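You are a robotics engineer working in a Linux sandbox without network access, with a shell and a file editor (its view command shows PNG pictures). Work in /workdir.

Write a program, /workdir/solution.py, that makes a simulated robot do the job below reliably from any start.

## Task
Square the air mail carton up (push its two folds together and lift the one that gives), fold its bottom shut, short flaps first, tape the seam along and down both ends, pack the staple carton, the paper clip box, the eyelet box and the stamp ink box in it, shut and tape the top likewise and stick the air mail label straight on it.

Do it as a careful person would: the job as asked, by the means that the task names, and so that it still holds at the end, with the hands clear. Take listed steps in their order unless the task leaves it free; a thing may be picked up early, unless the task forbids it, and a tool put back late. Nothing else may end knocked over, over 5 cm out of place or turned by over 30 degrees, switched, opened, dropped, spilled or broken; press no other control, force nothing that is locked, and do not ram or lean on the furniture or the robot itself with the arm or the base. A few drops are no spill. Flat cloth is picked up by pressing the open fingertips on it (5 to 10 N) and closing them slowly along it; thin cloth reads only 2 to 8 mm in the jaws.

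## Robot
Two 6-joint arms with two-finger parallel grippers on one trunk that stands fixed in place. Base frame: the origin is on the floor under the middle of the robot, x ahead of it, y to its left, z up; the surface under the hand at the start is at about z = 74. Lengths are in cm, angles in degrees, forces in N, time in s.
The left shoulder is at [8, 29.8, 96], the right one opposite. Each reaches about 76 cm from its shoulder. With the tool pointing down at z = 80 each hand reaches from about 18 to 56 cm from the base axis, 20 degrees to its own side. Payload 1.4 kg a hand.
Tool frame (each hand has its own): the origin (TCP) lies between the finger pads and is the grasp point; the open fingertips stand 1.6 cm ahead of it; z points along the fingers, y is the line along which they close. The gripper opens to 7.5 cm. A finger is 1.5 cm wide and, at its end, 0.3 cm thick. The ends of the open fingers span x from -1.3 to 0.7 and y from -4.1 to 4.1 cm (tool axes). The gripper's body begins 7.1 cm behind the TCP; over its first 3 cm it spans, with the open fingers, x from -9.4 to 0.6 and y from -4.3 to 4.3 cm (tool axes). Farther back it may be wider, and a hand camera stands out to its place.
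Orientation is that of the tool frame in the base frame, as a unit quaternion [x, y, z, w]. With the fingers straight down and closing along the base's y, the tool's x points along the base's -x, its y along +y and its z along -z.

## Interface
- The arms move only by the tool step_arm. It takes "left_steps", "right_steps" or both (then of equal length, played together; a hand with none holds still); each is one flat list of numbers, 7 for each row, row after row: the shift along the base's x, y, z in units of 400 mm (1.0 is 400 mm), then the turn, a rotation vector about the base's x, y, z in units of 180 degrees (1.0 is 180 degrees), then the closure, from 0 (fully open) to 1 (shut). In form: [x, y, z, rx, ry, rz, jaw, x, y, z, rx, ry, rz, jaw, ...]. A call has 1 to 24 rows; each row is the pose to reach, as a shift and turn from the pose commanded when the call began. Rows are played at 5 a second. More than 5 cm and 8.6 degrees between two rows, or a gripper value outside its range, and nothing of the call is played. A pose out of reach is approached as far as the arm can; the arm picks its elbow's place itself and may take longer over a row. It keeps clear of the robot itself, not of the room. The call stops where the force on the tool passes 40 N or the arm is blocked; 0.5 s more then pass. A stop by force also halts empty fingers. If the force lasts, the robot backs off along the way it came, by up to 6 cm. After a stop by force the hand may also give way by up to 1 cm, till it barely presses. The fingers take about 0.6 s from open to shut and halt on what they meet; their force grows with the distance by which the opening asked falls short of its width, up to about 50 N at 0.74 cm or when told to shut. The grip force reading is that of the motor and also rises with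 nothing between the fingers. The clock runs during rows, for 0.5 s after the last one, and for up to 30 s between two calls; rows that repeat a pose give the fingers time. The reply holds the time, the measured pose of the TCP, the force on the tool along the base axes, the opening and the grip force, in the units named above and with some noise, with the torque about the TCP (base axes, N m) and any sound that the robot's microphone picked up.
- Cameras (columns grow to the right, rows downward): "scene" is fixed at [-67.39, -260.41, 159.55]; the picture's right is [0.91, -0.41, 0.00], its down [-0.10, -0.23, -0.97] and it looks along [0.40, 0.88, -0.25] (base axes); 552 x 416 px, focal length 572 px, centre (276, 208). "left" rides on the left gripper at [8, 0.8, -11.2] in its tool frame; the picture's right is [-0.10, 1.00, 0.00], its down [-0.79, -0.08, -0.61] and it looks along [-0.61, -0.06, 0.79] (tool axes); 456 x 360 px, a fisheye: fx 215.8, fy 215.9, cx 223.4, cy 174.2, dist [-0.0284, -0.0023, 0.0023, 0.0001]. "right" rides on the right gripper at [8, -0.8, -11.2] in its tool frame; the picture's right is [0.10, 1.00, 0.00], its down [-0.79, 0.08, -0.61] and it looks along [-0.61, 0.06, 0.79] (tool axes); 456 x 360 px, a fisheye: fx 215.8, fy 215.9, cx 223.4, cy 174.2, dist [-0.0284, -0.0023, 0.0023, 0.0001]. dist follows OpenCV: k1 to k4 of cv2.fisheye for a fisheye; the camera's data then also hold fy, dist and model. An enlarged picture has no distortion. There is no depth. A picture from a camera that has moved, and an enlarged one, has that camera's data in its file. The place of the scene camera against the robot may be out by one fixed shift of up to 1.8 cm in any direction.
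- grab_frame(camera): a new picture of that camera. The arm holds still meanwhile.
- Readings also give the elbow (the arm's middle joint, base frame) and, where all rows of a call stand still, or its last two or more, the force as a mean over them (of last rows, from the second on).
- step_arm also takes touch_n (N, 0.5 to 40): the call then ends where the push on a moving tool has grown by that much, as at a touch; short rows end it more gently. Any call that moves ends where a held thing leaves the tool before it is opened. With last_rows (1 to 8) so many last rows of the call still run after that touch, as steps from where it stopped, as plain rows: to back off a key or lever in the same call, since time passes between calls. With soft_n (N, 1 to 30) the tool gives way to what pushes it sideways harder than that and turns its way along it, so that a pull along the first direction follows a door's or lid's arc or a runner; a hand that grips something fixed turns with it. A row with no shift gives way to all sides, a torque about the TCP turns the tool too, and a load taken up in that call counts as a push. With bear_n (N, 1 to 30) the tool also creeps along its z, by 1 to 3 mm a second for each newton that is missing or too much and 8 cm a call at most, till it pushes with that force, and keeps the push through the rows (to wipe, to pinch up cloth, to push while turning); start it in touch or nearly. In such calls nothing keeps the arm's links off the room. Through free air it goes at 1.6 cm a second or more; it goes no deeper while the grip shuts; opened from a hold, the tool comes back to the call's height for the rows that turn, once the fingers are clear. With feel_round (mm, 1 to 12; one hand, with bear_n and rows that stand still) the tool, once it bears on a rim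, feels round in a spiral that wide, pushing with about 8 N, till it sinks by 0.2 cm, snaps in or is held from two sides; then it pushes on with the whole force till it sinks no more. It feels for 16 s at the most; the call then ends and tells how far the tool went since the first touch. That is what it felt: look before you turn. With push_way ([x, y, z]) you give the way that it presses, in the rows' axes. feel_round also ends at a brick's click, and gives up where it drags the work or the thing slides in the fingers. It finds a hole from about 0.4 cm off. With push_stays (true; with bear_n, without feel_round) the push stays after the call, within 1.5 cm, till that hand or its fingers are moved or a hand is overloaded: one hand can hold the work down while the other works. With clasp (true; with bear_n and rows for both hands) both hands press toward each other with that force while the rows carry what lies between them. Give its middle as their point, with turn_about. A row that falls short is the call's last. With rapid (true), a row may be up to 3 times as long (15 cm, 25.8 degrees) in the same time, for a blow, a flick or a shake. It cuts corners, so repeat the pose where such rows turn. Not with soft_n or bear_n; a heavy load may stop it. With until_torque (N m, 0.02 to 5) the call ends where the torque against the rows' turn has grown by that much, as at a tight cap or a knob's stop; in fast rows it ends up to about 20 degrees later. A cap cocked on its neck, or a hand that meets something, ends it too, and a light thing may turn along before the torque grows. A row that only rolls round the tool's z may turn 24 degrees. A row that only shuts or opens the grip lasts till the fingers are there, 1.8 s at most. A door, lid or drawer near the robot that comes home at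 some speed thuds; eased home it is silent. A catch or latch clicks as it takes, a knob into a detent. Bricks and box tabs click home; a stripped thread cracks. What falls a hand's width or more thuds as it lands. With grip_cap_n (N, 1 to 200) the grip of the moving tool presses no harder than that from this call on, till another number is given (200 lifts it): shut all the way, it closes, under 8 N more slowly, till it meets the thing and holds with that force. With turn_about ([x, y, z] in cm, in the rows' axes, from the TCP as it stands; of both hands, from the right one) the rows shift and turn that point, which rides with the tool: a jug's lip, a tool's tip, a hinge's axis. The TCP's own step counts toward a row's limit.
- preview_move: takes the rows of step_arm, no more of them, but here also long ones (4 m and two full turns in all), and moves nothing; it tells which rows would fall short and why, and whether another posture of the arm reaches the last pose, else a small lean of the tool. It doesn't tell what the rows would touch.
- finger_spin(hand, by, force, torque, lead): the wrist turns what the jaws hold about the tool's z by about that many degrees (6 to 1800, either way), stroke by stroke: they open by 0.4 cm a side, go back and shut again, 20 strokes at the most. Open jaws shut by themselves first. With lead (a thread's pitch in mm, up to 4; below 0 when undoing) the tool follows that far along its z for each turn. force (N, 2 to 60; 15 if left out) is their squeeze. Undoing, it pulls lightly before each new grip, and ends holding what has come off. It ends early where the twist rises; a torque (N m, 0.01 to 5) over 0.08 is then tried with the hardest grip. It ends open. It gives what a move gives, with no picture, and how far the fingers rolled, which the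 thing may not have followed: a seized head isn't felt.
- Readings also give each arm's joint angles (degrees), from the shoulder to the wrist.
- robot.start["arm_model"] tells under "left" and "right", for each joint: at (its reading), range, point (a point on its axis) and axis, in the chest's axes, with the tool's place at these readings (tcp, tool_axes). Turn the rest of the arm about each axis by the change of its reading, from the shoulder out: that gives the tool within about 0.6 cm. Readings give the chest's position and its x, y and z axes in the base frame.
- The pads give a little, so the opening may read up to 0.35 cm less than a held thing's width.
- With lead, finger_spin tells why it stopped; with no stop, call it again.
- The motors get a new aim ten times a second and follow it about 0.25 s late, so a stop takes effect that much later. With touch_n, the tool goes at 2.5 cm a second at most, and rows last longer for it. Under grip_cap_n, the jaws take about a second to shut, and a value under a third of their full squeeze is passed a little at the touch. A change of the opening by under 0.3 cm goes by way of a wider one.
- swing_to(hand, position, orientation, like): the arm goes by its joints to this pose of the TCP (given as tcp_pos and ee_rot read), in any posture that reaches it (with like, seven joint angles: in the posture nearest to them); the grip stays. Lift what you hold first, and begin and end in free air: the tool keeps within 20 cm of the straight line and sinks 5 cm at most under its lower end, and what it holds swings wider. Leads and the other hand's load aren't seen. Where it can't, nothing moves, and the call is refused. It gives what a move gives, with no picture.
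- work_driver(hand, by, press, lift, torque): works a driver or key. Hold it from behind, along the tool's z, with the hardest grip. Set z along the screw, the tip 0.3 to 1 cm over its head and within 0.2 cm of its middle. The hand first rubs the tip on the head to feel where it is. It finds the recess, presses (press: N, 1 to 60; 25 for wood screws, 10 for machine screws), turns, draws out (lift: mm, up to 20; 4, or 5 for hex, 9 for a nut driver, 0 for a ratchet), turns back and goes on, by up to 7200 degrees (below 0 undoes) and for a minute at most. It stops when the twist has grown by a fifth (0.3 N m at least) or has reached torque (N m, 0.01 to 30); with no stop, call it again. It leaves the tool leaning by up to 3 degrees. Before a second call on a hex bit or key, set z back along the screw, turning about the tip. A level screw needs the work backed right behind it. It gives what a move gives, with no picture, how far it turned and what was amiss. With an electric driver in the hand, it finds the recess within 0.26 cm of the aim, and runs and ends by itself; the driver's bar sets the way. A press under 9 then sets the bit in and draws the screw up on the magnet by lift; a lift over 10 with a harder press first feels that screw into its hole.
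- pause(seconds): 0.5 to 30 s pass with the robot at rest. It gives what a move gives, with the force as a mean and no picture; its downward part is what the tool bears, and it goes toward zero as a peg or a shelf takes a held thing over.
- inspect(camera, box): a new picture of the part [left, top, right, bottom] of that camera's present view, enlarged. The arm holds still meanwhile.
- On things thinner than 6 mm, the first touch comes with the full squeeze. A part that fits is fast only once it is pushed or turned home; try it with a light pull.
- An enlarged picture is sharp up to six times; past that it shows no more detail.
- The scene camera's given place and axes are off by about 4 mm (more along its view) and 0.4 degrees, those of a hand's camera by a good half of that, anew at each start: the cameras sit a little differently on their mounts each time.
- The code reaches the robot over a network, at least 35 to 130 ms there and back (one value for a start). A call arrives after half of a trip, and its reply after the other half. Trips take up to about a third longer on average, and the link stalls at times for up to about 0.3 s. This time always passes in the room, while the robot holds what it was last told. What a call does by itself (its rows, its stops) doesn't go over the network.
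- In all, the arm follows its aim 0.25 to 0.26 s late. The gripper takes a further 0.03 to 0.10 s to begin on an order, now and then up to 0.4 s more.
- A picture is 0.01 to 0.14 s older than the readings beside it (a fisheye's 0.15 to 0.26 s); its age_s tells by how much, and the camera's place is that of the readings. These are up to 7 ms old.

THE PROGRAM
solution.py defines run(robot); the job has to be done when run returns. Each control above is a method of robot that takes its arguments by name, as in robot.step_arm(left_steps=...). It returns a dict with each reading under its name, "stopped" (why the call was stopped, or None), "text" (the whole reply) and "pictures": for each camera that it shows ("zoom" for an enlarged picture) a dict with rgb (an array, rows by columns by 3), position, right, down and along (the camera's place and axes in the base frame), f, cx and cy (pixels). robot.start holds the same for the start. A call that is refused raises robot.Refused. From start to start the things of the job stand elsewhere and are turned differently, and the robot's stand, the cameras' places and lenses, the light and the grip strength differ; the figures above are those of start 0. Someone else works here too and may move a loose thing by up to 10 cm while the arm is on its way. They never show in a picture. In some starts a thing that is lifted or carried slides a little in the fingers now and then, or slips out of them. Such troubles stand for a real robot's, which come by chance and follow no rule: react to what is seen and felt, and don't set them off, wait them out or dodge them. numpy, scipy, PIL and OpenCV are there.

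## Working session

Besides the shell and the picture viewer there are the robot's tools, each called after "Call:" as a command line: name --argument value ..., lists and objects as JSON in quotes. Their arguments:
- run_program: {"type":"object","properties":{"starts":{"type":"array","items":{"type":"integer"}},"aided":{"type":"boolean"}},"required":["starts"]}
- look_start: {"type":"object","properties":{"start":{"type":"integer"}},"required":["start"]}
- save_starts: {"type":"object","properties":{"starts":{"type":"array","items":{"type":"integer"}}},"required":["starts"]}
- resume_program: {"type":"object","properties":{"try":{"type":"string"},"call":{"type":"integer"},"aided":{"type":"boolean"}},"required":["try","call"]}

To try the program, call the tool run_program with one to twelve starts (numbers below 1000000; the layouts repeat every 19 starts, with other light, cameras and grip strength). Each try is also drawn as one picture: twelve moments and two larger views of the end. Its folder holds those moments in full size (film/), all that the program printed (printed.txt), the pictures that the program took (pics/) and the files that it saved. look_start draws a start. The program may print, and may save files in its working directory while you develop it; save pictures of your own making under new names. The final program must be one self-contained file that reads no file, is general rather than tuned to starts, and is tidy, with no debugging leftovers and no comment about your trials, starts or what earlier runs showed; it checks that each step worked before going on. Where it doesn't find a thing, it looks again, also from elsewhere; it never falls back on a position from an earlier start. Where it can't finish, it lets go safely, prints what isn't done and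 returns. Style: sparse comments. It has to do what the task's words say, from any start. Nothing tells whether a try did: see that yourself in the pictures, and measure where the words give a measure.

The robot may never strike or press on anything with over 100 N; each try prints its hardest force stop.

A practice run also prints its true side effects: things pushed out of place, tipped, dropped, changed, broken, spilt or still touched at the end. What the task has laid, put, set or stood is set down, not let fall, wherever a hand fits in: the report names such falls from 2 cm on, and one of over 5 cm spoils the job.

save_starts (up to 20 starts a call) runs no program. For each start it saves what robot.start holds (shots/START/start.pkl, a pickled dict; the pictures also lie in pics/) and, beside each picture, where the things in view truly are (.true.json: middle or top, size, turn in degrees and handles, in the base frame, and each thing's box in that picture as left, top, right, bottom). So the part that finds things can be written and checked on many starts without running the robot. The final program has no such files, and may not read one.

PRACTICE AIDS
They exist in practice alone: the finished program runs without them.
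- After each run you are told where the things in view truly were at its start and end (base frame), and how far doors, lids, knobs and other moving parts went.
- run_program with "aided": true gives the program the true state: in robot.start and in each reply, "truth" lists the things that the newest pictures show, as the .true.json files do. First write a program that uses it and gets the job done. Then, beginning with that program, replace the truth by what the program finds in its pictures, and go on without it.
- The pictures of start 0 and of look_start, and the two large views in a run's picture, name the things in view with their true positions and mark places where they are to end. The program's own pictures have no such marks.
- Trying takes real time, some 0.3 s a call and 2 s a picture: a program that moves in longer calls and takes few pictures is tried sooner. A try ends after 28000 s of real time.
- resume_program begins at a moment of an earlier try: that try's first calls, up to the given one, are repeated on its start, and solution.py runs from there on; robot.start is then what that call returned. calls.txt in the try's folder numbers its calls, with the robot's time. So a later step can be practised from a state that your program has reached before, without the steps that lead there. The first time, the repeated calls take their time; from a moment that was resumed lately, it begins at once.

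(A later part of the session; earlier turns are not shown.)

```bash
cd /workdir && cat src/a_core.py src/b_things.py
```

```text
"""Erect, tape, pack, shut and label an air mail carton with two arms."""
import copy
import functools
import itertools

import cv2
import numpy as np
from scipy.linalg import block_diag
from scipy.spatial.distance import cdist
from scipy.spatial.transform import Rotation

X, Y, Z = np.eye(3)
HANDS = ("left", "right")
SIDE = {"left": 1.0, "right": -1.0}
OTHER = {"left": "right", "right": "left"}
TABLE = 74.0


class Failed(Exception):
    """A step that did not work and cannot be mended."""


def vec(*a):
    return np.array(a, float)


def unit(v):
    v = np.asarray(v, float)
    return v / np.linalg.norm(v)


def rot(axis, degrees):
    return cv2.Rodrigues(unit(axis) * np.radians(degrees))[0]


def turn(rotation_vector):
    return cv2.Rodrigues(np.radians(rotation_vector))[0]


def rotvec(R):
    return Rotation.from_matrix(R).as_rotvec(degrees=True)


def wrap(angle, period=360.0):
    return (angle + period / 2) % period - period / 2


def heading(v):
    return np.degrees(np.arctan2(v[1], v[0]))


def flat(degrees):
    return vec(np.cos(np.radians(degrees)), np.sin(np.radians(degrees)), 0)


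def frame(z, x):
    """Axes with z as given and x as near as possible to the given one."""
    z = unit(z)
    x = unit(x - z * np.dot(x, z))
    return np.column_stack([x, np.cross(z, x), z])


def down(yaw=0.0, lean=0.0):
    """Fingers down with the camera behind them; a lean lifts the tips toward the yaw."""
    return rot(Z, yaw) @ rot(Y, -lean) @ frame(-Z, -X)


class Pose:
    """A rigid placement: position p and axes R."""

    def __init__(self, p=(0, 0, 0), R=np.eye(3)):
        self.p, self.R = np.array(p, float), np.array(R, float)

    def __matmul__(self, other):
        if isinstance(other, Pose):
            return Pose(self.p + self.R @ other.p, self.R @ other.R)
        return self.p + np.asarray(other, float) @ self.R.T

    def inv(self):
        return Pose(-self.R.T @ self.p, self.R.T)

    def shifted(self, d):
        return Pose(self.p + d, self.R)

    def turned(self, axis, degrees, about=None):
        Q = rot(axis, degrees)
        about = self.p if about is None else np.asarray(about, float)
        return Pose(about + Q @ (self.p - about), Q @ self.R)

    def toward(self, other, t):
        return Pose(self.p + t * (other.p - self.p), turn(t * rotvec(other.R @ self.R.T)) @ self.R)

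    def gap(self, other):
        return np.linalg.norm(other.p - self.p), np.linalg.norm(rotvec(other.R @ self.R.T))


# ---------------------------------------------------------------- arm model

UPPER, FORE, FORE_BEND = 26.4, np.hypot(24.5, 6.0), np.degrees(np.arctan2(6.0, 24.5))
STIFFNESS = vec(80, 80, 80, 10, 10, 10)
FRICTION = vec(0.27, 0.52, 0.52, 0.4, 0.43, 0.37)
TIP = vec(-0.2, 0, 1.6)
OPEN = 7.5
LIMITS = np.array([[-148, 148], [-88, 118], [22, 175], [-88, 88], [2, 178], [-118, 118]], float)


def joints(hand, pose):
    """The six joint angles for a tool pose, and the arm's spare length."""
    x, _, z = pose.R.T
    wrist = pose.p - 16.63 * z - 4.4 * x - vec(6, 30 * SIDE[hand], 96)
    q1 = heading(wrist)
    out, side = flat(q1), flat(q1 + 90)
    pitch = np.degrees(np.arctan2(-z[2], z @ out))
    swing = np.degrees(np.arcsin(np.clip(z @ side, -1, 1)))
    r = wrist @ out - 2 - 7.4 * np.cos(np.radians(pitch))
    h = wrist[2] + 7.4 * np.sin(np.radians(pitch))
    d = np.hypot(r, h)
    bend = np.degrees(np.arccos(np.clip((d * d - UPPER ** 2 - FORE ** 2) / (2 * UPPER * FORE), -1, 1)))
    q2 = np.degrees(np.arctan2(r, h) - np.arctan2(FORE * np.sin(np.radians(bend)),
                                                  UPPER + FORE * np.cos(np.radians(bend))))
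    q3 = bend + FORE_BEND
    q4 = wrap(pitch - (q2 + q3 - 90))
    rest = rot(Z, q1) @ rot(Y, pitch) @ rot(Z, swing) @ frame(X, -Z)
    roll = heading(rest.T @ x)
    return vec(q1, q2, q3, q4, 90 + swing, roll), UPPER + FORE - d


def chain(hand, q):
    """The tool pose at these joint angles, with each joint's place and axis."""
    base, plane = vec(6, 30 * SIDE[hand], 96), rot(Z, q[0])
    shoulder = base + 2 * plane[:, 0]
    elbow = shoulder + UPPER * (plane @ rot(Y, q[1]))[:, 2]
    knuckle = elbow + FORE * (plane @ rot(Y, q[1] + q[2] - FORE_BEND))[:, 2]
    link = plane @ rot(Y, q[1] + q[2] + q[3] - 90)
    wrist = knuckle + 7.4 * link[:, 0]
    R = link @ rot(Z, q[4] - 90) @ frame(X, -Z) @ rot(Z, q[5])
    places = np.array([base, shoulder, elbow, knuckle, wrist, wrist])
    axes = np.array([Z, plane[:, 1], plane[:, 1], plane[:, 1], link[:, 2], R[:, 2]])
    return Pose(wrist + 16.63 * R[:, 2] + 4.4 * R[:, 0], R), places, axes


def tip(point, R):
    """The tool pose that has the fingertips at the point."""
    return Pose(point - R @ TIP, R)


def margin(hand, pose):
    """How many degrees the pose keeps from the nearest joint stop or from full stretch."""
    q, spare = joints(hand, pose)
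    room = np.minimum(q - LIMITS[:, 0], LIMITS[:, 1] - q)
    room[4] -= 8
    return min(room.min(), 8 * spare)


def twist(place, axis, about):
    """The shift and turn of a point for one degree round an axis through a place."""
    return np.r_[np.radians(np.cross(axis, about - place)), axis]


class Flaws:
    """How far an arm truly is from its readings: joint offsets, its base's shift and tilt, its camera's seat."""

    SPREAD = vec(0.6, 1.0, 0.8, 2.4, 0.9, 2.4, 0.45, 0.5, 0.4, 0.3, 0.5, 0.2, 0.2, 0.25, 0.3, 0.3, 0.3)

    def __init__(self, hand, values=np.zeros(17)):
        self.hand, self.values = hand, values
        self.foot = vec(6, 30 * SIDE[hand], 96)
        usual, places, axes = chain(hand, joints(hand, Pose((38, 22 * SIDE[hand], 84), down()))[0])
        turns = [(p, a) for p, a in zip(places, axes)] + [(self.foot, X), (self.foot, Y)]
        self.made_up = np.array([twist(p, a, usual.p)[:3] for p, a in turns])
        tilt = vec(*values[9:11] + (-0.25 * SIDE[hand], -0.9), 0)
        shift = values[6:9] + (0, 0.4 * SIDE[hand], 0.15) - np.r_[values[:6], tilt[:2]] @ self.made_up
        self.base = Pose(self.foot + shift, turn(tilt)) @ Pose(-self.foot)
        self.seat = Pose(values[11:14], turn(values[14:]))

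    def offsets(self, q):
        pose, places, axes = chain(self.hand, q)
        weight = np.einsum("ij,ij->i", axes, np.cross(pose @ (-3.5, 0, -11) - places, -0.1 * Z))
        return self.values[:6] + weight * (0, 0, 0, 0.45, 1.0, 1.0) + (0, 0.7, 0, 0, 0, 0)

    def true(self, read):
        q = joints(self.hand, read)[0]
        return self.base @ chain(self.hand, q + self.offsets(q))[0]

    def levers(self, tool, camera):
        """How each of the values shifts and turns the camera."""
        _, places, axes = chain(self.hand, joints(self.hand, tool)[0])
        turns = [(p, a) for p, a in zip(places, axes)] + [(self.foot, X), (self.foot, Y)]
        turns = np.array([twist(p, a, camera.p) for p, a in turns]) - np.pad(self.made_up, ((0, 0), (0, 3)))
        return np.vstack([turns[:6], np.eye(3, 6), turns[6:], np.kron(np.eye(2), camera.R.T)]).T

    def command(self, pose, forces, trail):
        """The command under which the soft arm stands at the pose and exerts these (force, tool point) pairs.

        The trail is dragged behind the joints, to tell which way friction acts. At a joint's stop the first
        pair's point keeps its place and the orientation gives way."""
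        pose, point = self.base.inv() @ pose, forces[0][1]
        q = joints(self.hand, pose)[0]
        reached, places, axes = chain(self.hand, q)
        torques = sum(np.einsum("ij,ij->i", axes, np.cross((pose @ at - places) / 100, force)) for force, at in forces)
        q = q - self.offsets(q) + np.degrees(torques / STIFFNESS)
        trail[:] = np.clip(trail, q - 0.5, q + 0.5)
        q = q + 2 * FRICTION * (q - trail)
        goal = chain(self.hand, q)[0] @ point + pose @ point - reached @ point
        for _ in range(10):
            q = np.clip(q, *LIMITS.T)
            reached, places, axes = chain(self.hand, q)
            miss = goal - reached @ point
            if np.linalg.norm(miss) < 0.02:
                break
            levers = np.cross(axes, reached @ point - places) * ((q > LIMITS[:, 0]) & (q < LIMITS[:, 1]))[:, None]
            q = q + np.degrees(levers @ np.linalg.solve(levers.T @ levers + 9 * np.eye(3), miss))
        return reached


class Arms:
    """Moves both arms. A waypoint is a pose, or a pose and the force that the hand is to exert there."""

    def __init__(self, robot):
        self.robot = robot
        self.last = robot.start
        self.flaws = {h: Flaws(h) for h in HANDS}
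        self.want = {h: self.pose(h) for h in HANDS}
        self.told = {h: self.read(h) for h in HANDS}
        self.trail = {h: joints(h, self.read(h))[0] for h in HANDS}
        self.push = {h: np.zeros(3) for h in HANDS}
        self.point = {h: TIP for h in HANDS}
        self.load = {h: (np.zeros(3), TIP) for h in HANDS}
        self.opening = {h: OPEN for h in HANDS}

    def read(self, hand):
        return Pose(self.last[hand + "_tcp_pos"], Rotation.from_quat(self.last[hand + "_ee_rot"]).as_matrix())

    def pose(self, hand):
        return self.flaws[hand].true(self.read(hand))

    def tip(self, hand):
        return self.pose(hand) @ TIP

    def force(self, hand):
        return np.array(self.last.get(hand + "_mean force", self.last[hand + "_force"]))

    def width(self, hand):
        return self.last[hand + "_gripper_width"]

    def wait(self, seconds=0.5):
        self.last = self.robot.pause(seconds=seconds)

    def move(self, left=None, right=None, speed=20.0, spin=40.0, opening=None, hold=0, **options):
        """Go through one waypoint or a list of them a hand; returns why that was cut short, or None."""
        paths = {h: p if isinstance(p, list) else [p] for h, p in zip(HANDS, (left, right)) if p is not None}
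        legs = max(len(p) for p in paths.values())
        for h, p in paths.items():
            p = [w if isinstance(w, tuple) else (w, np.zeros(3)) for w in p]
            paths[h] = [(self.want[h], self.push[h])] + p + p[-1:] * (legs - len(p))
            asked = opening.get(h) if isinstance(opening, dict) else opening
            self.opening[h] = self.opening[h] if asked is None else asked

        def lasts(a, b):
            far, angle = a[0].gap(b[0])
            return max(far / speed, angle / spin, np.linalg.norm(b[1] - a[1]) / (3 * speed), 1e-6)

        ends = np.cumsum([0] + [max(lasts(p[i], p[i + 1]) for p in paths.values()) for i in range(legs)])
        marks = [0.0]
        for end in ends[1:]:
            if end - marks[-1] > 0.12 or end == ends[-1]:
                marks += list(np.linspace(marks[-1], end, max(int(np.ceil((end - marks[-1]) * 5 - 1e-6)), 1) + 1)[1:])
        rows, before = [], self.told
        for t in marks[1:] + marks[-1:] * hold:
            i = int(np.clip(np.searchsorted(ends, t - 1e-9) - 1, 0, legs - 1))
            share = min((t - ends[i]) / (ends[i + 1] - ends[i]), 1.0)
            row = {}
            for h, p in paths.items():
                push = p[i][1] + share * (p[i + 1][1] - p[i][1])
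                row[h] = self.flaws[h].command(p[i][0].toward(p[i + 1][0], share),
                                               [(push, self.point[h]), self.load[h]], self.trail[h])
            parts = max(int(max(np.divide(before[h].gap(row[h]), (4.9, 8.5)))) + 1 for h in row)
            rows += [{h: before[h].toward(row[h], (k + 1) / parts) for h in row} for k in range(parts)]
            before = row
        why = self._play(rows, options)
        for h, p in paths.items():
            self.want[h], self.push[h] = (self.pose(h), np.zeros(3)) if why else p[-1]
        return why

    def _play(self, rows, options):
        size = -(-len(rows) // -(-len(rows) // 24))
        for first in range(0, len(rows), size):
            part = {h: [row[h] for row in rows[first:first + size]] for h in rows[0]}
            steps = {h + "_steps": [float(v) for pose in poses for v in
                                    (*(pose.p - self.told[h].p) / 40, *rotvec(pose.R @ self.told[h].R.T) / 180,
                                     1 - self.opening[h] / OPEN)] for h, poses in part.items()}
            self.last = self.robot.step_arm(**steps, **options)
            short = [h for h in part if any(k.startswith(h + " hand out of reach") for k in self.last)]
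            why = self.last["stopped"] or ("out of reach" if short else None)
            for h, poses in part.items():
                if h in short or "the measured one" in (why or ""):
                    self.told[h] = self.read(h)
                elif why:
                    way = [a.toward(b, t) for a, b in zip([self.told[h]] + poses, poses) for t in np.linspace(0, 1, 21)]
                    self.told[h] = min(way, key=lambda p: np.dot(p.gap(self.read(h)), (1.0, 0.2)))
                else:
                    self.told[h] = poses[-1]
            if why:
                return why
        return None

    def go(self, hand, path, **options):
        return self.move(**{hand: path}, **options)

    def shift(self, hand, by, **options):
        return self.go(hand, self.want[hand].shifted(by), **options)

    def grip(self, hand, opening, **options):
        self.go(hand, (self.want[hand], self.push[hand]), opening=opening, **options)
        return self.width(hand)


# ---------------------------------------------------------------- the things, as sets of boxes

LENGTH, WIDTH, CARD, FLAP = 21.0, 14.0, 0.38, 7.1
ROLL, LEANING = vec(-10.65, 5.95, 0), rot(Y, 28)
BOXES = {"staple carton": ("green", (7.5, 4.5, 3.0)), "stamp ink box": ("purple", (8.5, 3.4, 3.4)),
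         "paper clip box": ("red", (7.0, 5.0, 2.4)), "eyelet box": ("yellow", (5.5, 4.0, 2.8))}


def box(middle, size, R=np.eye(3)):
    """A box as the 3 x 4 map of the cube from -1 to 1."""
    return np.column_stack([R * np.array(size) / 2, middle])


def drum(middle, radius, height, count):
    half = np.pi / count / 2
    return [box(middle, (2 * radius * np.cos(half), 2 * radius * np.sin(half), height), rot(Z, 180 * k / count))
            for k in range(count)]


def carton_boxes(shape):
    """x runs along the seam, z from the bottom to the top.

    Shape: the corners' angle, then the angles of the bottom and of the top flaps, long and short by turns."""
    a, b = vec(-LENGTH / 2, -WIDTH / 2, 0), vec(LENGTH / 2, -WIDTH / 2, 0)
    side = WIDTH * flat(180 - shape[0])
    corners = [a, b, b + side, a + side]
    boxes = []
    for k in range(4):
        along = corners[(k + 1) % 4] - corners[k]
        length = np.linalg.norm(along)
        along = along / length
        out, hinge = vec(along[1], -along[0], 0), 4.65 if k % 2 else 5.05
        middle = corners[k] + along * length / 2 + out * CARD / 2
        boxes.append(box(middle, (length + 0.3, CARD, 2 * hinge), np.column_stack([along, out, Z])))
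        for up, angle in ((-Z, shape[1 + k]), (Z, shape[5 + k])):
            c, s = np.cos(np.radians(angle)), np.sin(np.radians(angle))
            way = c * up - s * out
            boxes.append(box(middle + hinge * up + way * FLAP / 2, (length - 0.2, CARD, FLAP),
                             np.column_stack([along, c * out + s * up, way])))
    return boxes


def gun_boxes(_):
    """The origin is the roller's middle; x runs from the handle to it and y toward the roll."""
    return (drum(ROLL, 5.33, 4.8, 10) + [box((-4.15, 4.6, 0), (13.6, 0.1, 4.8), rot(Z, -57))]
            + drum(ROLL + 2.42 * Z, 3.62, 0.1, 8) + [box((-23.0, 3.15, -0.25), (12.95, 1.9, 2.7))])


class Thing:
    """A pose, a shape that sets its boxes, each box's colour, and points whose colours tell it from other things.

    It counts as seen where the share "sure" of its outline is found."""

    def __init__(self, build, colours, sure=0.0, shape=(), probes=()):
        self.build, self.colours, self.sure, self.probes = build, np.array(colours), sure, probes
        self.pose, self.shape = Pose(), np.array(shape, float)

    def at(self, pose=None, shape=None):
        thing = copy.copy(self)
        thing.pose, thing.shape = pose or self.pose, np.array(self.shape if shape is None else shape, float)
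        return thing

    def boxes(self):
        boxes = self.pose.R @ np.array(self.build(self.shape))
        boxes[:, :, 3] += self.pose.p
        return boxes

    def stepped(self, step):
        return self.at(Pose(self.pose.p + step[:3], turn(step[3:6]) @ self.pose.R), self.shape + step[6:])


def lattice(xs, ys, zs):
    return np.array(list(itertools.product(xs, ys, zs)), float)


def small_box(name):
    colour, size = BOXES[name]
    return Thing(lambda shape: [box((0, 0, shape[2] / 2), shape)], [colour], 0.42, size,
                 [(lattice((-0.4, 0, 0.4), (-0.36, 0.36), (0.3, 0.8)) * size, [colour])])


CARTON = Thing(carton_boxes, ["card"] * 12, 0.7, [90] + [0] * 8)
FLAT_CARTON = Thing(carton_boxes, ["card"] * 12, 0.7, [2] + [0] * 8, [
    (lattice((-22, -15, -7, 1, 8), (-6.3,), (-10, -7, 0, 7, 10)), ["card"]),
    (np.vstack([lattice((-27, 13), (-7,), (-9, 0, 9)), lattice((-20, -7, 6), (-7,), (-15, 15))]), ["table"])])
GUN = Thing(gun_boxes, ["orange"] * 11 + ["blue"] * 9, 0.52, probes=[
    ([ROLL + 2.4 * Z + 4.4 * flat(a) for a in range(0, 360, 60)], ["orange"]),
    ([ROLL + 2.4 * Z] + [(x, 3.15, 0) for x in (-28, -26, -24, -21, -19)], ["blue"])])
LABEL = Thing(lambda _: [box((0, 0, 0), (11.4, 7.5, 0.05))], ["white"], 0.6, probes=[
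    (lattice((-4.2, 0, 4.2), (-2.6, 0, 2.6), (0,)), ["white"]), (lattice((-7.2, 7.2), (-2.5, 0, 2.5), (0,)), ["dark"]),
    (lattice((-4, 0, 4), (-5.2,), (0,)), ["dark"]), (lattice((-4, 0, 4), (5.2,), (0,)), ["dark"])])
FEEDER = Thing(lambda _: [box((2.6, 0, -3.6), (11.8, 12.0, 7.8))], ["black"])
POSTER = Thing(lambda _: [box(LEANING[:, 2] * 15.5, (0.3, 42.5, 31), LEANING)], ["white"], 0.42, probes=[
    (lattice((0,), (-19, -10, 0, 10, 19), (1.5, 8, 15)) @ LEANING.T, ["white", "card"]),
    (lattice((0,), (-12, -4, 4, 12), (6, 16, 24)) @ LEANING.T, ["card"]),
    (np.vstack([lattice((-2.5,), (-18, -6, 6, 18), (0,)), lattice((0,), (-24, 24), (0,))]), ["table"])])
POSTER_STAND = Thing(lambda _: [box((12, 0, 6), (11, 42.5, 12))], ["white"])
```

```bash
cd /workdir && cat src/c_room.py src/e_bench.py
```

```text
# ---------------------------------------------------------------- keeping clear of things

def beads(a, b, radius, count):
    return np.column_stack([np.linspace(a, b, count), np.full(count, radius)])


def placed(pose, balls):
    return np.column_stack([pose @ balls[:, :3], balls[:, 3]])


@functools.cache
def hand_balls(hand, opening):
    """The gripper as balls (x, y, z, radius) in the tool frame; the first six are its camera."""
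    balls = [[(8.5, 0.8 * SIDE[hand], -11.9, 1.9)], beads((0, 0, -11.9), (6, 0.8 * SIDE[hand], -11.9), 0.9, 5),
             beads((-4.4, 0, -10), (-4.4, 0, -17), 3.1, 3)]
    for side in (-1, 0, 1):
        balls.append(beads((-7.8, 2.7 * side, -8.3), (-0.9, 2.7 * side, -8.3), 2.0, 3))
    for side in (-1, 1):
        for z, flare, thick, count in ((1.3, -0.9, 0.3, 2), (0, -1.9, 0.5, 2), (-1.5, -3.1, 0.7, 3), (-3, -4.9, 1.4, 4),
                                       (-4.4, -7.5, 2.1, 4), (-6, -9.3, 3.2, 4)):
            y, r = side * (opening + thick) / 2, max(thick / 2, 0.3)
            balls.append(beads((0.65 - r, y, z), (flare + r, y, z), r, count))
    return np.vstack(balls)


def arm_balls(hand, pose, opening=0.0):
    """The upper arm (six balls), forearm, wrist and gripper as balls in the base frame."""
    _, (_, shoulder, elbow, knuckle, wrist, _), axes = chain(hand, joints(hand, pose)[0])
    bend = knuckle - rot(axes[2], FORE_BEND) @ unit(knuckle - elbow) * 24.5
    return np.vstack([beads(shoulder, elbow, 4.2, 6), beads(bend, knuckle, 3.8, 8),
                      beads(wrist, wrist + 5 * axes[4], 3.5, 3), placed(pose, hand_balls(hand, round(opening, 1)))])


def apart(a, b):
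    return (cdist(a[:, :3], b[:, :3]) - a[:, None, 3] - b[:, 3]).min()


def clear_of(balls, boxes):
    half = np.linalg.norm(boxes[:, :, :3], axis=1)
    out = np.abs((balls[:, :3] - boxes[:, None, :, 3]) @ (boxes[:, :, :3] / half[:, None])) - half[:, None]
    return (np.linalg.norm(np.maximum(out, 0), axis=2) + np.minimum(out.max(axis=2), 0) - balls[:, 3]).min()


def by_joints(hand, poses, count):
    """So many poses, evenly spread along the joints' straight way through the given ones."""
    q = np.array([joints(hand, pose)[0] for pose in poses])
    along = np.cumsum([0, *np.abs(np.diff(q, axis=0) * (1, 1, 1, 0.7, 0.6, 0.4)).max(axis=1) + 1e-6])
    marks = np.linspace(0, along[-1], count + 1)[1:]
    return [chain(hand, row)[0] for row in np.column_stack([np.interp(marks, along, column) for column in q.T])]


def facing(hand, yaw, pitch, swing=0.0, roll=0.0):
    """Tool axes: pitched down from the yaw, swung toward the other hand, and rolled."""
    return rot(Z, yaw) @ rot(Y, pitch) @ rot(Z, -SIDE[hand] * swing) @ frame(X, -Z) @ rot(Z, SIDE[hand] * roll)


def stance(hand, x, y, z, yaw, pitch, swing=0.0, roll=0.0):
    """A pose given for the left hand, mirrored for the right."""
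    return Pose((x, SIDE[hand] * y, z), facing(hand, SIDE[hand] * yaw, pitch, swing, roll))


def leaning(yaw, lean, roll=0.0):
    """Tool axes for a hand whose body leans toward the yaw."""
    return down(yaw + 180, lean) @ rot(Z, roll)


HOME = {h: stance(h, 30, 36, 101, 0, 78) for h in HANDS}
FIXTURES = np.array([box((2, 0, 81.5), (28, 90, 7)), box((-7, 0, 110), (9, 9, 50))])
NOTHING = np.zeros((0, 4))


class Room:
    """What stands about, and how the hands get past it."""

    def __init__(self, arms):
        self.arms, self.things = arms, {}
        self.held = {h: NOTHING for h in HANDS}
        self.fixed = {"table": [box((50, 0, 78), (64, 200, 8))], "walls": [box((56, 0, 95), (2, 200, 60), LEANING)]}

    def obstacles(self, but=()):
        boxes = {**self.fixed, **{name: thing.boxes() for name, thing in self.things.items()}}
        return np.concatenate([FIXTURES] + [boxes[name] for name in boxes if name not in but])

    def balls(self, hand, pose, opening=None):
        opening = self.arms.opening[hand] if opening is None else opening
        return np.vstack([arm_balls(hand, pose, opening), placed(pose, self.held[hand])])

    def gap(self, hand, pose, obstacles, opening=None):
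        return clear_of(self.balls(hand, pose, opening)[6:], obstacles)

    def ease(self, hand, path, obstacles, opening=None):
        """The least room that the hand has on this path: to things in cm, to its joints' stops in 8 degrees."""
        poses = [w[0] if isinstance(w, tuple) else w for w in path]
        least = min(margin(hand, pose) for pose in poses) / 8
        return least if least < 0 else min(least, *(self.gap(hand, pose, obstacles, opening) for pose in poses))

    def easiest(self, hand, options, path, but=(), opening=None, enough=2.5):
        """The first option whose path has room enough, or else the one with most, and its room."""
        obstacles, best = self.obstacles(but), (None, -np.inf)
        for option in options:
            ease = self.ease(hand, path(option), obstacles, opening)
            if ease > best[1] + 0.05:
                best = option, ease
            if ease >= enough:
                break
        return best

    def ways(self, hand, goal, opening):
        """Ways to the goal that keep clear of the room, the simplest first."""
        start, obstacles = self.arms.want[hand], self.obstacles()
        ends = [(pose, self.gap(hand, pose, obstacles, opening) - 0.3, margin(hand, pose)) for pose in (start, goal)]
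        least = min(8, ends[0][2] - 1, ends[1][2] - 1)

        def free(pose):
            wanted = min(3.0, *(gap + 0.25 * pose.gap(end)[0] for end, gap, _ in ends))
            return margin(hand, pose) > least and self.gap(hand, pose, obstacles, opening) > wanted

        def offs(pose):
            near = [pose.shifted(by) for by in (7 * Z, 13 * Z, -7 * pose.R[:, 2], 8 * SIDE[hand] * Y + 5 * Z)]
            return [[]] + [[off] for off in near if all(free(p) for p in by_joints(hand, [pose, off], 3))]

        pairs = [(a, b) for a in offs(start) for b in offs(goal)]
        vias = sorted((a + middle + b for a, b in pairs for middle in ([], [HOME[hand]])), key=len)
        dice = np.random.default_rng(0)
        between = (joints(hand, start)[0] + joints(hand, goal)[0]) / 2
        for k in range(len(vias) + 150):
            if k >= len(vias):
                a, b = pairs[dice.integers(len(pairs))]
                q = np.clip(between + dice.normal((0, -15, 0, -10, 0, 0), (25, 15, 20, 25, 25, 30)), *LIMITS.T)
                vias.append(a + [chain(hand, q)[0]] + b)
            if all(free(pose) for pose in vias[k]):
                way = by_joints(hand, [start] + vias[k] + [goal], 20)
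                if all(free(way[i]) for i in np.argsort(np.arange(20) * 7 % 20)):
                    yield way

    def travel(self, left=None, right=None, opening=None, **options):
        """Takes the hands to these poses through free air, by another way if they are stopped."""
        goals = {h: goal for h, goal in zip(HANDS, (left, right)) if goal is not None}
        asked = opening if isinstance(opening, dict) else {h: opening for h in goals}
        if all(self._try_way(goals, asked, skip, options) for skip in range(3)):
            raise Failed("the hands are held up on their way")

    def _try_way(self, goals, asked, skip, options):
        arms = self.arms
        wide = {h: max(arms.opening[h], asked.get(h) or 0) for h in HANDS}
        finders = {h: itertools.islice(self.ways(h, goals[h], wide[h]), skip, None) if h in goals else iter([[arms.want[h]]])
                   for h in HANDS}
        first = {h: self.balls(h, arms.want[h], wide[h]) for h in HANDS}
        last = {h: self.balls(h, goals.get(h, arms.want[h]), wide[h]) for h in HANDS}
        wanted = min(2.5, apart(*first.values()) - 0.3, apart(*last.values()) - 0.3)
        found = {h: [] for h in HANDS}
        for _ in range(12):
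            for h in HANDS:
                found[h] += [(way, [self.balls(h, p, wide[h]) for p in way]) for way in itertools.islice(finders[h], 1)]
            for (way_l, balls_l), (way_r, balls_r) in itertools.product(found["left"], found["right"]):
                ways = {"left": way_l, "right": way_r}
                for order, pairs in (([HANDS], zip(balls_l, balls_r) if len(goals) > 1 else None),
                                     ([["left"], ["right"]], [(b, first["right"]) for b in balls_l] + [(last["left"], b) for b in balls_r]),
                                     ([["right"], ["left"]], [(first["left"], b) for b in balls_r] + [(b, last["right"]) for b in balls_l])):
                    if pairs is not None and all(apart(a, b) > wanted for a, b in pairs):
                        for hands in order:
                            paths = {h: ways[h] for h in hands if h in goals}
                            why = paths and arms.move(**paths, opening=asked, **options)
                            if why:
                                return why
                        return None
        raise Failed("no free way for the hands")


# ---------------------------------------------------------------- keeping track of the things

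SURVEY = ((28, 36, 102, 0, 80), (38, 34, 107, 0, 60), (31, 20, 104, -52, 68), (37, 33, 90, -1, 50, 48, 12),
          (41, 16, 89, -3, 86, -7, 105), (40, 14, 90, 16, 35, 12, 81), (36, 18, 87, -23, 101, 19, -103),
          (34, 15, 98, -5, 26, 41, -96))
LOOKOUTS = ((29, 32, 101, -27, 72), (28, 36, 102, 0, 80), (38, 34, 107, 0, 60), (27, 22, 105, -45, 62))
LYING = np.column_stack([Y, Z, X])
ON_TABLE = (3, 3, 0, 0, 0, 10)
GUN_HEIGHT, LABEL_HEIGHT = TABLE + 2.9, TABLE + 7.5


def mottle(views, points):
    """How much the colour changes along a row of points."""
    total = 0.0
    for view in views:
        red, _, blue = view.read(view.rgb, view.pixels(points)[None])[0].T
        total += np.abs(np.diff((red - blue)[view.shows(points)])).sum()
    return total


class Bench:
    """The arms, the eyes and what is known of the table."""

    def __init__(self, robot):
        self.arms = Arms(robot)
        self.room, self.eyes = Room(self.arms), Eyes(self.arms)
        self.things, self.carried = self.room.things, {}
        self.near = self.left_end = self.right_end = self.spot = self.flat_spot = self.gun_home = self.gun_park = None

    def views(self, hands=HANDS):
        held = np.vstack([placed(self.arms.pose(h), self.room.held[h]) for h in HANDS])
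        return [self.eyes.view(h, held) for h in hands]

    def look_from(self, place, hands=HANDS):
        hands = [h for h in hands if not len(self.room.held[h])]
        self.room.travel(**{h: stance(h, *place) for h in hands}, opening=0, hold=1)
        return self.views(hands)

    def survey(self):
        """Finds the things and, from how they look out of many postures, the arms' flaws."""
        wanted = {"gun": (GUN.at(Pose((50, -20, GUN_HEIGHT))), range(-180, 180, 12)),
                  "label": (LABEL.at(Pose((55, -25, LABEL_HEIGHT))), range(-80, 81, 10)),
                  "poster": (POSTER.at(Pose((60, 0, TABLE))), range(-30, 31, 10)),
                  **{name: (small_box(name).at(Pose((45, 20, TABLE))), range(0, 180, 20)) for name in BOXES}}
        for places in (SURVEY, LOOKOUTS[::-1] + SURVEY[3:], SURVEY):
            views = [view for place in places for view in self.look_from(place)]
            carton = find(FLAT_CARTON.at(Pose((42, 14, TABLE + 7.38), LYING)), ON_TABLE, views[:6], 40, range(-90, 90, 10),
                          step=2.5, doubt=np.diag(np.tile((0.6, 0.6, 0.6, 2, 2, 2), 6) ** 2)).thing
            carton = self.eyes.calibrate([carton], [ON_TABLE], views, (40, 30, 20, 14, 9, 6)).thing
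            views = [self.eyes.righted(view) for view in views]
            bottom, top = (mottle(views, carton.pose @ lattice(np.linspace(-23, 9, 80), (-6.2,), (z,))) for z in (-4.3, 4.3))
            if top > bottom:
                carton = carton.at(carton.pose.turned(Z, 180, carton.pose @ (-7, 0, 0)))
            found = {"carton": carton}
            for name, (thing, yaws) in wanted.items():
                found[name] = find(thing, ON_TABLE, views[:8], 55, yaws).thing
            fit = self.eyes.calibrate(list(found.values()), [ON_TABLE] * len(found), views, (12, 9, 6, 4, 3))
            if fit.sure:
                self.things.update(zip(found, fit.things))
                return self.map_table([self.eyes.righted(view) for view in views[:8]])
        raise Failed("not all things were found")

    def map_table(self, views):
        xs, ys = np.arange(8.0, 50), np.arange(-85.0, 86)
        rows = [lattice((x,), ys, (TABLE,)) for x in xs]
        seen = np.array([np.max([v.shows(row) * v.read(v.masks["table"], v.pixels(row)[None])[0] for v in views], axis=0)
                         for row in rows])
        first = np.argmax(seen[:, np.abs(ys) < 55].mean(axis=1) > 0.45)
        ends = ys[seen[first + 3:first + 15].mean(axis=0) > 0.5]
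        self.near, self.right_end, self.left_end = xs[first], ends[0], ends[-1]
        self.room.fixed = {"table": [box((self.near + 37, 0, TABLE - 2), (76, 180, 4))],
                           "walls": [box((self.near + 76, 0, 100), (2, 180, 80)), box((50, self.left_end + 1, 100), (120, 2, 80))],
                           "feeder": FEEDER.at(self.things["label"].pose).boxes(),
                           "stand": POSTER_STAND.at(self.things["poster"].pose).boxes()}
        foot = self.things["poster"].pose @ lattice((0,), np.linspace(-21, 21, 43), (0,))
        far = foot[np.abs(foot[:, 1]) < 13, 0].min(initial=99)
        self.spot = vec(min(max(42, self.near + 13), far - 14.5), 2, TABLE)

    def see(self, name, views, spread=ON_TABLE, radius=13, yaws=range(-45, 46, 15)):
        """Whether the views show the thing where it should be or round about; notes its place."""
        fit = locate(self.things[name], spread, views, radius, yaws)
        if fit.sure:
            self.things[name] = fit.thing
        return fit.sure

    def seek(self, name, spread=ON_TABLE, others=()):
        """Looks for the thing, as it should be or in one of these other states, from one lookout after the other."""
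        views, states = [], [self.things[name], *others]
        for place in LOOKOUTS:
            views += self.look_from(place)
            for reach in [(13, range(-45, 46, 15)), (40, range(-180, 180, 15))][:1 + (place != LOOKOUTS[0])]:
                fit = max((locate(state, spread, views, *reach) for state in states), key=lambda fit: fit.share)
                if fit.sure:
                    self.things[name] = fit.thing
                    return views
        raise Failed(f"the {name} is not to be seen")

    def hover(self, name, plan, opening, spread=ON_TABLE):
        """Takes the hands to the poses that plan() gives for the thing, and after it if it has been moved meanwhile."""
        for _ in range(4):
            before, goals = self.things[name].pose, plan()
            self.room.travel(**goals, opening=opening, hold=1)
            seen = self.see(name, self.views(goals), spread)
            if not seen:
                self.seek(name, spread)
            if max(np.divide(before.gap(self.things[name].pose), (2, 8))) < 1:
                return seen or self.room.travel(**plan(), opening=opening)
        raise Failed(f"the {name} does not stay where it is seen")

    def both(self, path, **options):
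        return self.arms.move(**{h: path(h) for h in HANDS}, **options)
```

```bash
cd /workdir && cat src/d_eyes.py
```

```text
# ---------------------------------------------------------------- fitting things to pictures

EDGES = np.array([np.roll((0, a, b), k) for k in range(3) for a in (-1, 1) for b in (-1, 1)], float)
EDGE_WAYS = np.repeat(np.eye(3), 4, axis=0)
VIEW_DOUBT = vec(0.15, 0.15, 0.15, 0.25, 0.25, 0.25)


def shades(rgb):
    """Warmth, greenness and lightness of each pixel, as logarithms."""
    r, g, b = np.moveaxis(np.log(cv2.GaussianBlur(rgb.astype(np.float32), (0, 0), 0.8) + 6), 2, 0)
    return r - b, g - (r + b) / 2, (r + g + b) / 3


def colour_cast(rgb):
    warm, green, light = shades(rgb)
    cast = (-0.06, 0.02)
    for _ in range(3):
        grey = (np.abs(warm - cast[0]) < 0.17) & (np.abs(green - cast[1]) < 0.08) & (light > 3.3)
        weight = np.exp(light[grey]) ** 2
        cast = [np.average(shade[grey], weights=weight) for shade in (warm, green)]
    return cast


def entry(boxes, eye, rays):
    """How far along each ray each box begins; infinite where it is missed."""
    inverse = np.linalg.inv(boxes[:, :, :3])
    start = np.einsum("bij,bj->bi", inverse, eye - boxes[:, :, 3])
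    way = np.einsum("bij,nj->nbi", inverse, rays) + 1e-12
    near, far = (-np.sign(way) - start) / way, (np.sign(way) - start) / way
    near, far = near.max(axis=2), far.min(axis=2)
    return np.where((near < far) & (far > 0), near, np.inf)


class View:
    """A picture, its colour classes, its camera, and the balls that may hide things from it."""

    def __init__(self, picture, cast, balls=NOTHING):
        self.lens, self.balls = picture, balls
        self.pose = Pose(picture["position"], np.column_stack([picture[k] for k in ("right", "down", "along")]))
        self.rgb = picture["rgb"]
        warm, green, light = shades(picture["rgb"])
        warm, green = warm - cast[0], green - cast[1]
        table = (warm < -0.18) & (warm > -0.6) & (np.abs(green) < 0.1) & (light > 3.3)
        level = np.median(light[table]) if table.sum() > 300 else 4.4
        lit, plain = light > 2.9, np.abs(green) < 0.12
        self.masks = {"table": table & (light > level - 0.6),
                      "card": lit & (warm > 0.2) & (green < 0.06 + 0.2 * warm),
                      "orange": lit & (warm > 0.8) & (green > -0.08) & (green < 0.22 * warm),
                      "yellow": (warm > 0.55) & (green > 0.25 * warm) & (light > level - 0.7),
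                      "green": lit & (green > 0.16) & (warm < 0.15), "purple": lit & (green < -0.16) & (warm < 0.05),
                      "red": lit & (green < -0.16) & (warm > 0.35), "blue": lit & (warm < -0.62),
                      "white": (light > level + 0.2) & (np.abs(warm) < 0.35),
                      "dark": light < level + 0.2, "black": plain & (light < level - 0.45) & (np.abs(warm) < 0.16) | ~lit}
        self.masks = {name: mask * np.uint8(255) for name, mask in self.masks.items()}
        self.masks["paper"] = cv2.morphologyEx(self.masks["white"], cv2.MORPH_CLOSE, np.ones((7, 7), np.uint8))

    def pixels(self, points):
        x, y, z = np.moveaxis((points - self.pose.p) @ self.pose.R, -1, 0)
        lens = self.lens
        if lens.get("model") == "fisheye":
            r = np.hypot(x, y) + 1e-9
            angle = np.minimum(np.arctan2(r, z), 1.5)
            scale = angle * np.polyval([*lens["dist"][::-1], 1], angle ** 2) / r
        else:
            scale = 1 / np.maximum(z, 1e-3)
        return np.stack([lens["cx"] + lens["f"] * x * scale, lens["cy"] + lens["f"] * y * scale], -1)

    def rays(self, pixels):
        lens = self.lens
        xy = (np.array(pixels, float) - (lens["cx"], lens["cy"])) / lens["f"]
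        r = np.linalg.norm(xy, axis=-1, keepdims=True) + 1e-9
        angle = np.arctan(r)
        if lens.get("model") == "fisheye":
            for _ in range(4):
                angle = r / np.polyval([*lens["dist"][::-1], 1], angle ** 2)
        return np.concatenate([xy / r * np.sin(angle), np.cos(angle)], -1) @ self.pose.R.T

    def read(self, image, pixels):
        pixels = pixels.astype(np.float32)
        values = cv2.remap(image, pixels[..., 0], pixels[..., 1], cv2.INTER_LINEAR, borderMode=cv2.BORDER_REPLICATE)
        return values / 255

    def shows(self, points):
        """Which points lie in the picture with no part of the robot before them."""
        pixels, rays = self.pixels(points), points - self.pose.p
        depth = np.linalg.norm(rays, axis=1)
        inside = np.all((pixels > 2) & (pixels < np.array(self.rgb.shape[1::-1]) - 3), axis=1)
        if self.lens.get("model") == "fisheye":
            inside &= np.linalg.norm(pixels - (self.lens["cx"], self.lens["cy"]), axis=1) < 218
        offsets = self.balls[:, :3] - self.pose.p
        along = (rays / depth[:, None]) @ offsets.T
        hit = ((offsets ** 2).sum(axis=1) - along ** 2 < self.balls[:, 3] ** 2) & (along > 0) & (along < depth[:, None] + 1)
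        return inside & ~hit.any(axis=1)

    def outline(self, colours, boxes, spacing=5):
        """Points on the thing's visible outline: box number, place in that box, point, and one pixel outward."""
        eye = self.pose.p
        seen_from = np.einsum("bij,bj->bi", np.linalg.inv(boxes[:, :, :3]), eye - boxes[:, :, 3])
        which, edge = np.nonzero((seen_from[:, None] * EDGES > 1).sum(axis=2) == 1)
        ways = np.einsum("nij,nj->ni", boxes[which, :, :3], EDGE_WAYS[edge])
        rays = np.einsum("nij,nj->ni", boxes[which, :, :3], EDGES[edge]) + boxes[which, :, 3] - eye
        span = 2 * self.lens["f"] * np.linalg.norm(np.cross(ways, rays), axis=1) / (rays ** 2).sum(axis=1)
        count = np.minimum(np.round(span / spacing + 0.1), 40).astype(int)
        t = np.concatenate([(2 * np.arange(n) + 1) / max(n, 1) - 1 for n in count] + [[]])
        which, edge, ways = (np.repeat(a, count, axis=0) for a in (which, edge, ways))
        local = EDGES[edge] + t[:, None] * EDGE_WAYS[edge]
        arms = np.einsum("nij,nj->ni", boxes[which, :, :3], local)
        points = arms + boxes[which, :, 3]
        out = np.cross(ways, points - eye)
        out *= (np.sign((out * arms).sum(axis=1)) * np.linalg.norm(points - eye, axis=1)
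                / self.lens["f"] / np.linalg.norm(out, axis=1))[:, None]
        hits = entry(boxes, eye, points + 0.7 * out - eye)
        alike = colours[which][:, None] == colours
        keep = ~(np.isfinite(hits) & (alike | (hits < 0.985))).any(axis=1) & self.shows(points)
        return which[keep], local[keep], points[keep], out[keep]

    def edges(self, colours, points, out, reach):
        """How many pixels outward each point's colour ends: very many if nowhere, not a number if it is hidden."""
        steps = np.arange(-reach - 4, reach + 5)
        pixels = self.pixels(points[:, None] + steps[:, None] * out[:, None])
        inside = np.zeros(pixels.shape[:2])
        for colour in set(colours):
            inside[colours == colour] = self.read(self.masks[colour], pixels[colours == colour])
        sums = np.cumsum(inside, axis=1)
        drop = (2 * sums[:, 3:-5] - sums[:, :-8] - sums[:, 6:-2]) / 3
        best = np.argmax(drop * (1 - 0.35 * np.abs(steps[4:-4]) / reach), axis=1)
        rows = np.arange(len(points))
        rgb = self.read(self.rgb, pixels)[rows[:, None], best[:, None] + np.arange(8)]
        near, far = rgb[:, :2].mean(axis=1), rgb[:, 6:].mean(axis=1)
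        share = np.einsum("nki,ni->nk", rgb[:, 1:7] - far[:, None], near - far) / (((near - far) ** 2).sum(axis=1)[:, None] + 1e-5)
        found = steps[4:-4][best] - 3.5 + np.clip(share, -0.2, 1.2).sum(axis=1)
        dark = self.read(self.masks["black"], pixels)[rows[:, None], best[:, None] + np.arange(5, 8)].mean(axis=1)
        hidden = (dark > 0.5) & (colours != "white") | ~self.shows(points + (found + 2)[:, None] * out)
        return np.where(drop[rows, best] < 0.55, 1e3, np.where(hidden, np.nan, found))

    def moved(self, by):
        view = copy.copy(self)
        view.pose = Pose(self.pose.p + by[:3], turn(by[3:]) @ self.pose.R)
        return view


class Fit:
    """Moves things, each within its spreads, and cameras, within their doubt, till outlines and pictures agree."""

    def __init__(self, things, spreads, views, reaches=(20, 14, 9, 6, 4, 3), doubt=None, twists=0):
        doubt = np.diag(np.tile(VIEW_DOUBT, len(views)) ** 2) if doubt is None else doubt
        spreads = [np.pad(np.array(s, float), (0, 6 + len(t.shape) - len(s))) for s, t in zip(spreads, things)]
        starts = np.cumsum([0] + [len(s) for s in spreads] + [6] * len(views))
        parts = [slice(a, b) for a, b in zip(starts, starts[1:])]
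        prior = block_diag(np.diag(np.maximum(np.concatenate(spreads), 1e-4) ** -2), np.linalg.inv(doubt))
        x = np.zeros(starts[-1])
        x[starts[len(things)]:] = twists
        for reach in reaches:
            rows, misses, owners = [np.zeros((0, len(x)))], [[]], [[]]
            for i, first in enumerate(things):
                thing = first.stepped(x[parts[i]])
                boxes = thing.boxes()
                bends = {k: thing.stepped(np.eye(len(spreads[i]))[k]).boxes() - boxes
                         for k in np.flatnonzero(spreads[i]) if k > 5}
                for part, view in zip(parts[len(things):], views):
                    view = view.moved(x[part])
                    which, local, points, out = view.outline(thing.colours, boxes)
                    if len(which) < 4:
                        continue
                    miss = view.edges(thing.colours[which], points, out, reach)
                    normal, row = out / (out ** 2).sum(axis=1)[:, None], np.zeros((len(which), len(x)))
                    row[:, part] = -np.hstack([normal, np.radians(np.cross(points - view.pose.p, normal))])
                    row[:, starts[i]:starts[i] + 6] = np.hstack([normal, np.radians(np.cross(points - thing.pose.p, normal))])
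                    for k, bend in bends.items():
                        row[:, starts[i] + k] = np.einsum("ni,nij,nj->n", normal, bend[which], np.c_[local, np.ones(len(local))])
                    seen = np.isfinite(miss)
                    rows.append(row[seen])
                    misses.append(miss[seen])
                    owners.append(np.full(seen.sum(), i))
            rows, misses, owners = np.vstack(rows), np.concatenate(misses), np.concatenate(owners)
            step = np.zeros(len(x))
            for slack in (1.2, 0.6, 0.35, 0.25):
                weights = 0.5 / (1 + ((misses - rows @ step) / max(slack * reach, 1.0)) ** 2) ** 2
                information = rows.T @ (rows * weights[:, None]) + prior
                step = np.linalg.solve(information, rows.T @ (weights * misses) - prior @ x)
            x = x + step
        close = np.abs(misses - rows @ step) < 1.5
        self.things = [thing.stepped(x[part]) for thing, part in zip(things, parts)]
        self.twists = x[starts[len(things)]:]
        self.errors = [np.sqrt(np.diag(np.linalg.inv(information)))[part] for part in parts[:len(things)]]
        self.counts = [close[owners == i].sum() for i in range(len(things))]
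        self.shares = [count / ((owners == i).sum() + 2) for i, count in enumerate(self.counts)]
        self.thing, self.error, self.count, self.share = self.things[0], self.errors[0], self.counts[0], self.shares[0]
        self.sure = all(n >= 14 and share >= t.sure for t, n, share in zip(things, self.counts, self.shares))


def probed(views, spots, R, probes):
    """For each spot, how well all probes (points, colours) of a thing that stands there meet their colours."""
    score = np.zeros(len(spots))
    for view in views:
        shares = []
        for points, colours in probes:
            pixels = view.pixels(spots[:, None] + np.array(points, float) @ R.T)
            inside = np.all((pixels > 0) & (pixels < np.array(view.rgb.shape[1::-1]) - 1), axis=2)
            shares.append(np.mean(inside * np.max([view.read(view.masks[c], pixels) for c in colours], axis=0), axis=1))
        score += np.prod(shares, axis=0)
    return score


def find(thing, spread, views, radius, yaws, step=1.5, tries=3, doubt=None):
    """The best fit of the thing within the radius of its pose, turned by one of the yaws."""
    marks = np.arange(-(radius // step), radius // step + 1) * step
    spots = thing.pose.p + [(x, y, 0) for x in marks for y in marks if np.hypot(x, y) <= radius]
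    spots = spots[(spots[:, 0] > 10) & (spots[:, 0] < 95)]
    turns = [rot(Z, yaw) @ thing.pose.R for yaw in yaws]
    probes = thing.probes or [(np.concatenate([b[:, 3] + 0.7 * EDGES[::3] @ b[:, :3].T for b in thing.build(thing.shape)]),
                               thing.colours[:1])]
    if len(spots) > 400:
        spots = spots[np.argsort(-np.max([probed(views, spots, R, probes) for R in turns[::3]], axis=0))[:200]]
    scores = np.array([probed(views, spots, R, probes) for R in turns])
    fits = []
    for _ in range(tries):
        k, i = np.unravel_index(np.argmax(scores), scores.shape)
        fits.append(Fit([thing.at(Pose(spots[i], turns[k]))], [spread], views, doubt=doubt))
        scores[np.ix_(np.abs(wrap(np.array(yaws) - yaws[k])) < 25, np.linalg.norm(spots - spots[i], axis=1) < 4)] = -1e9
        if fits[-1].share > 0.85:
            break
    return max(fits, key=lambda fit: fit.count * fit.share)


def locate(thing, spread, views, radius, yaws):
    """The thing's fit where it should be, or else the best one round about."""
    fit = Fit([thing], [spread], views)
    return fit if fit.sure or not radius else find(thing, spread, views, radius, yaws)


class Eyes:
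    """Takes pictures and sets their cameras where they truly are."""

    def __init__(self, arms):
        self.arms, pictures = arms, arms.robot.start["pictures"]
        self.casts = {camera: colour_cast(picture["rgb"]) for camera, picture in pictures.items()}
        self.mounts = {h: arms.read(h).inv() @ View(pictures[h], self.casts[h]).pose for h in HANDS}

    def view(self, hand, held=NOTHING):
        picture = self.arms.robot.grab_frame(camera=hand)["pictures"][hand]
        view = View(picture, self.casts[hand])
        view.hand, view.tool = hand, view.pose @ self.mounts[hand].inv()
        other = arm_balls(OTHER[hand], self.arms.pose(OTHER[hand]), self.arms.width(OTHER[hand]))
        view.others = np.vstack([other, held]) + (0, 0, 0, 1)
        view.fingers = hand_balls(hand, round(self.arms.width(hand), 1))[6:] + (0, 0, 0, 0.6)
        return self.righted(view)

    def righted(self, view):
        flaws, view = self.arms.flaws[view.hand], copy.copy(view)
        tool = flaws.true(view.tool)
        view.pose = tool @ self.mounts[view.hand] @ flaws.seat
        view.balls = np.vstack([placed(tool, view.fingers), view.others])
        return view

    def calibrate(self, things, spreads, views, reaches):
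        """Fits the things together with both arms' flaws."""
        arms = self.arms
        known = np.concatenate([arms.flaws[h].values for h in HANDS])
        arms.flaws = {h: Flaws(h) for h in HANDS}
        views = [self.righted(view) for view in views]
        levers = np.vstack([np.kron([view.hand == h for h in HANDS], arms.flaws[view.hand].levers(view.tool, view.pose))
                            for view in views])
        variances = np.tile(Flaws.SPREAD, 2) ** 2
        doubt = levers * variances @ levers.T + 0.4 * np.diag(np.tile(VIEW_DOUBT, len(views)) ** 2)
        fit = Fit(things, spreads, views, reaches, doubt, levers @ known)
        values = variances * (levers.T @ np.linalg.solve(doubt, fit.twists))
        arms.flaws = {h: Flaws(h, part) for h, part in zip(HANDS, np.split(values, 2))}
        arms.want = {h: arms.pose(h) for h in HANDS}
        return fit
```

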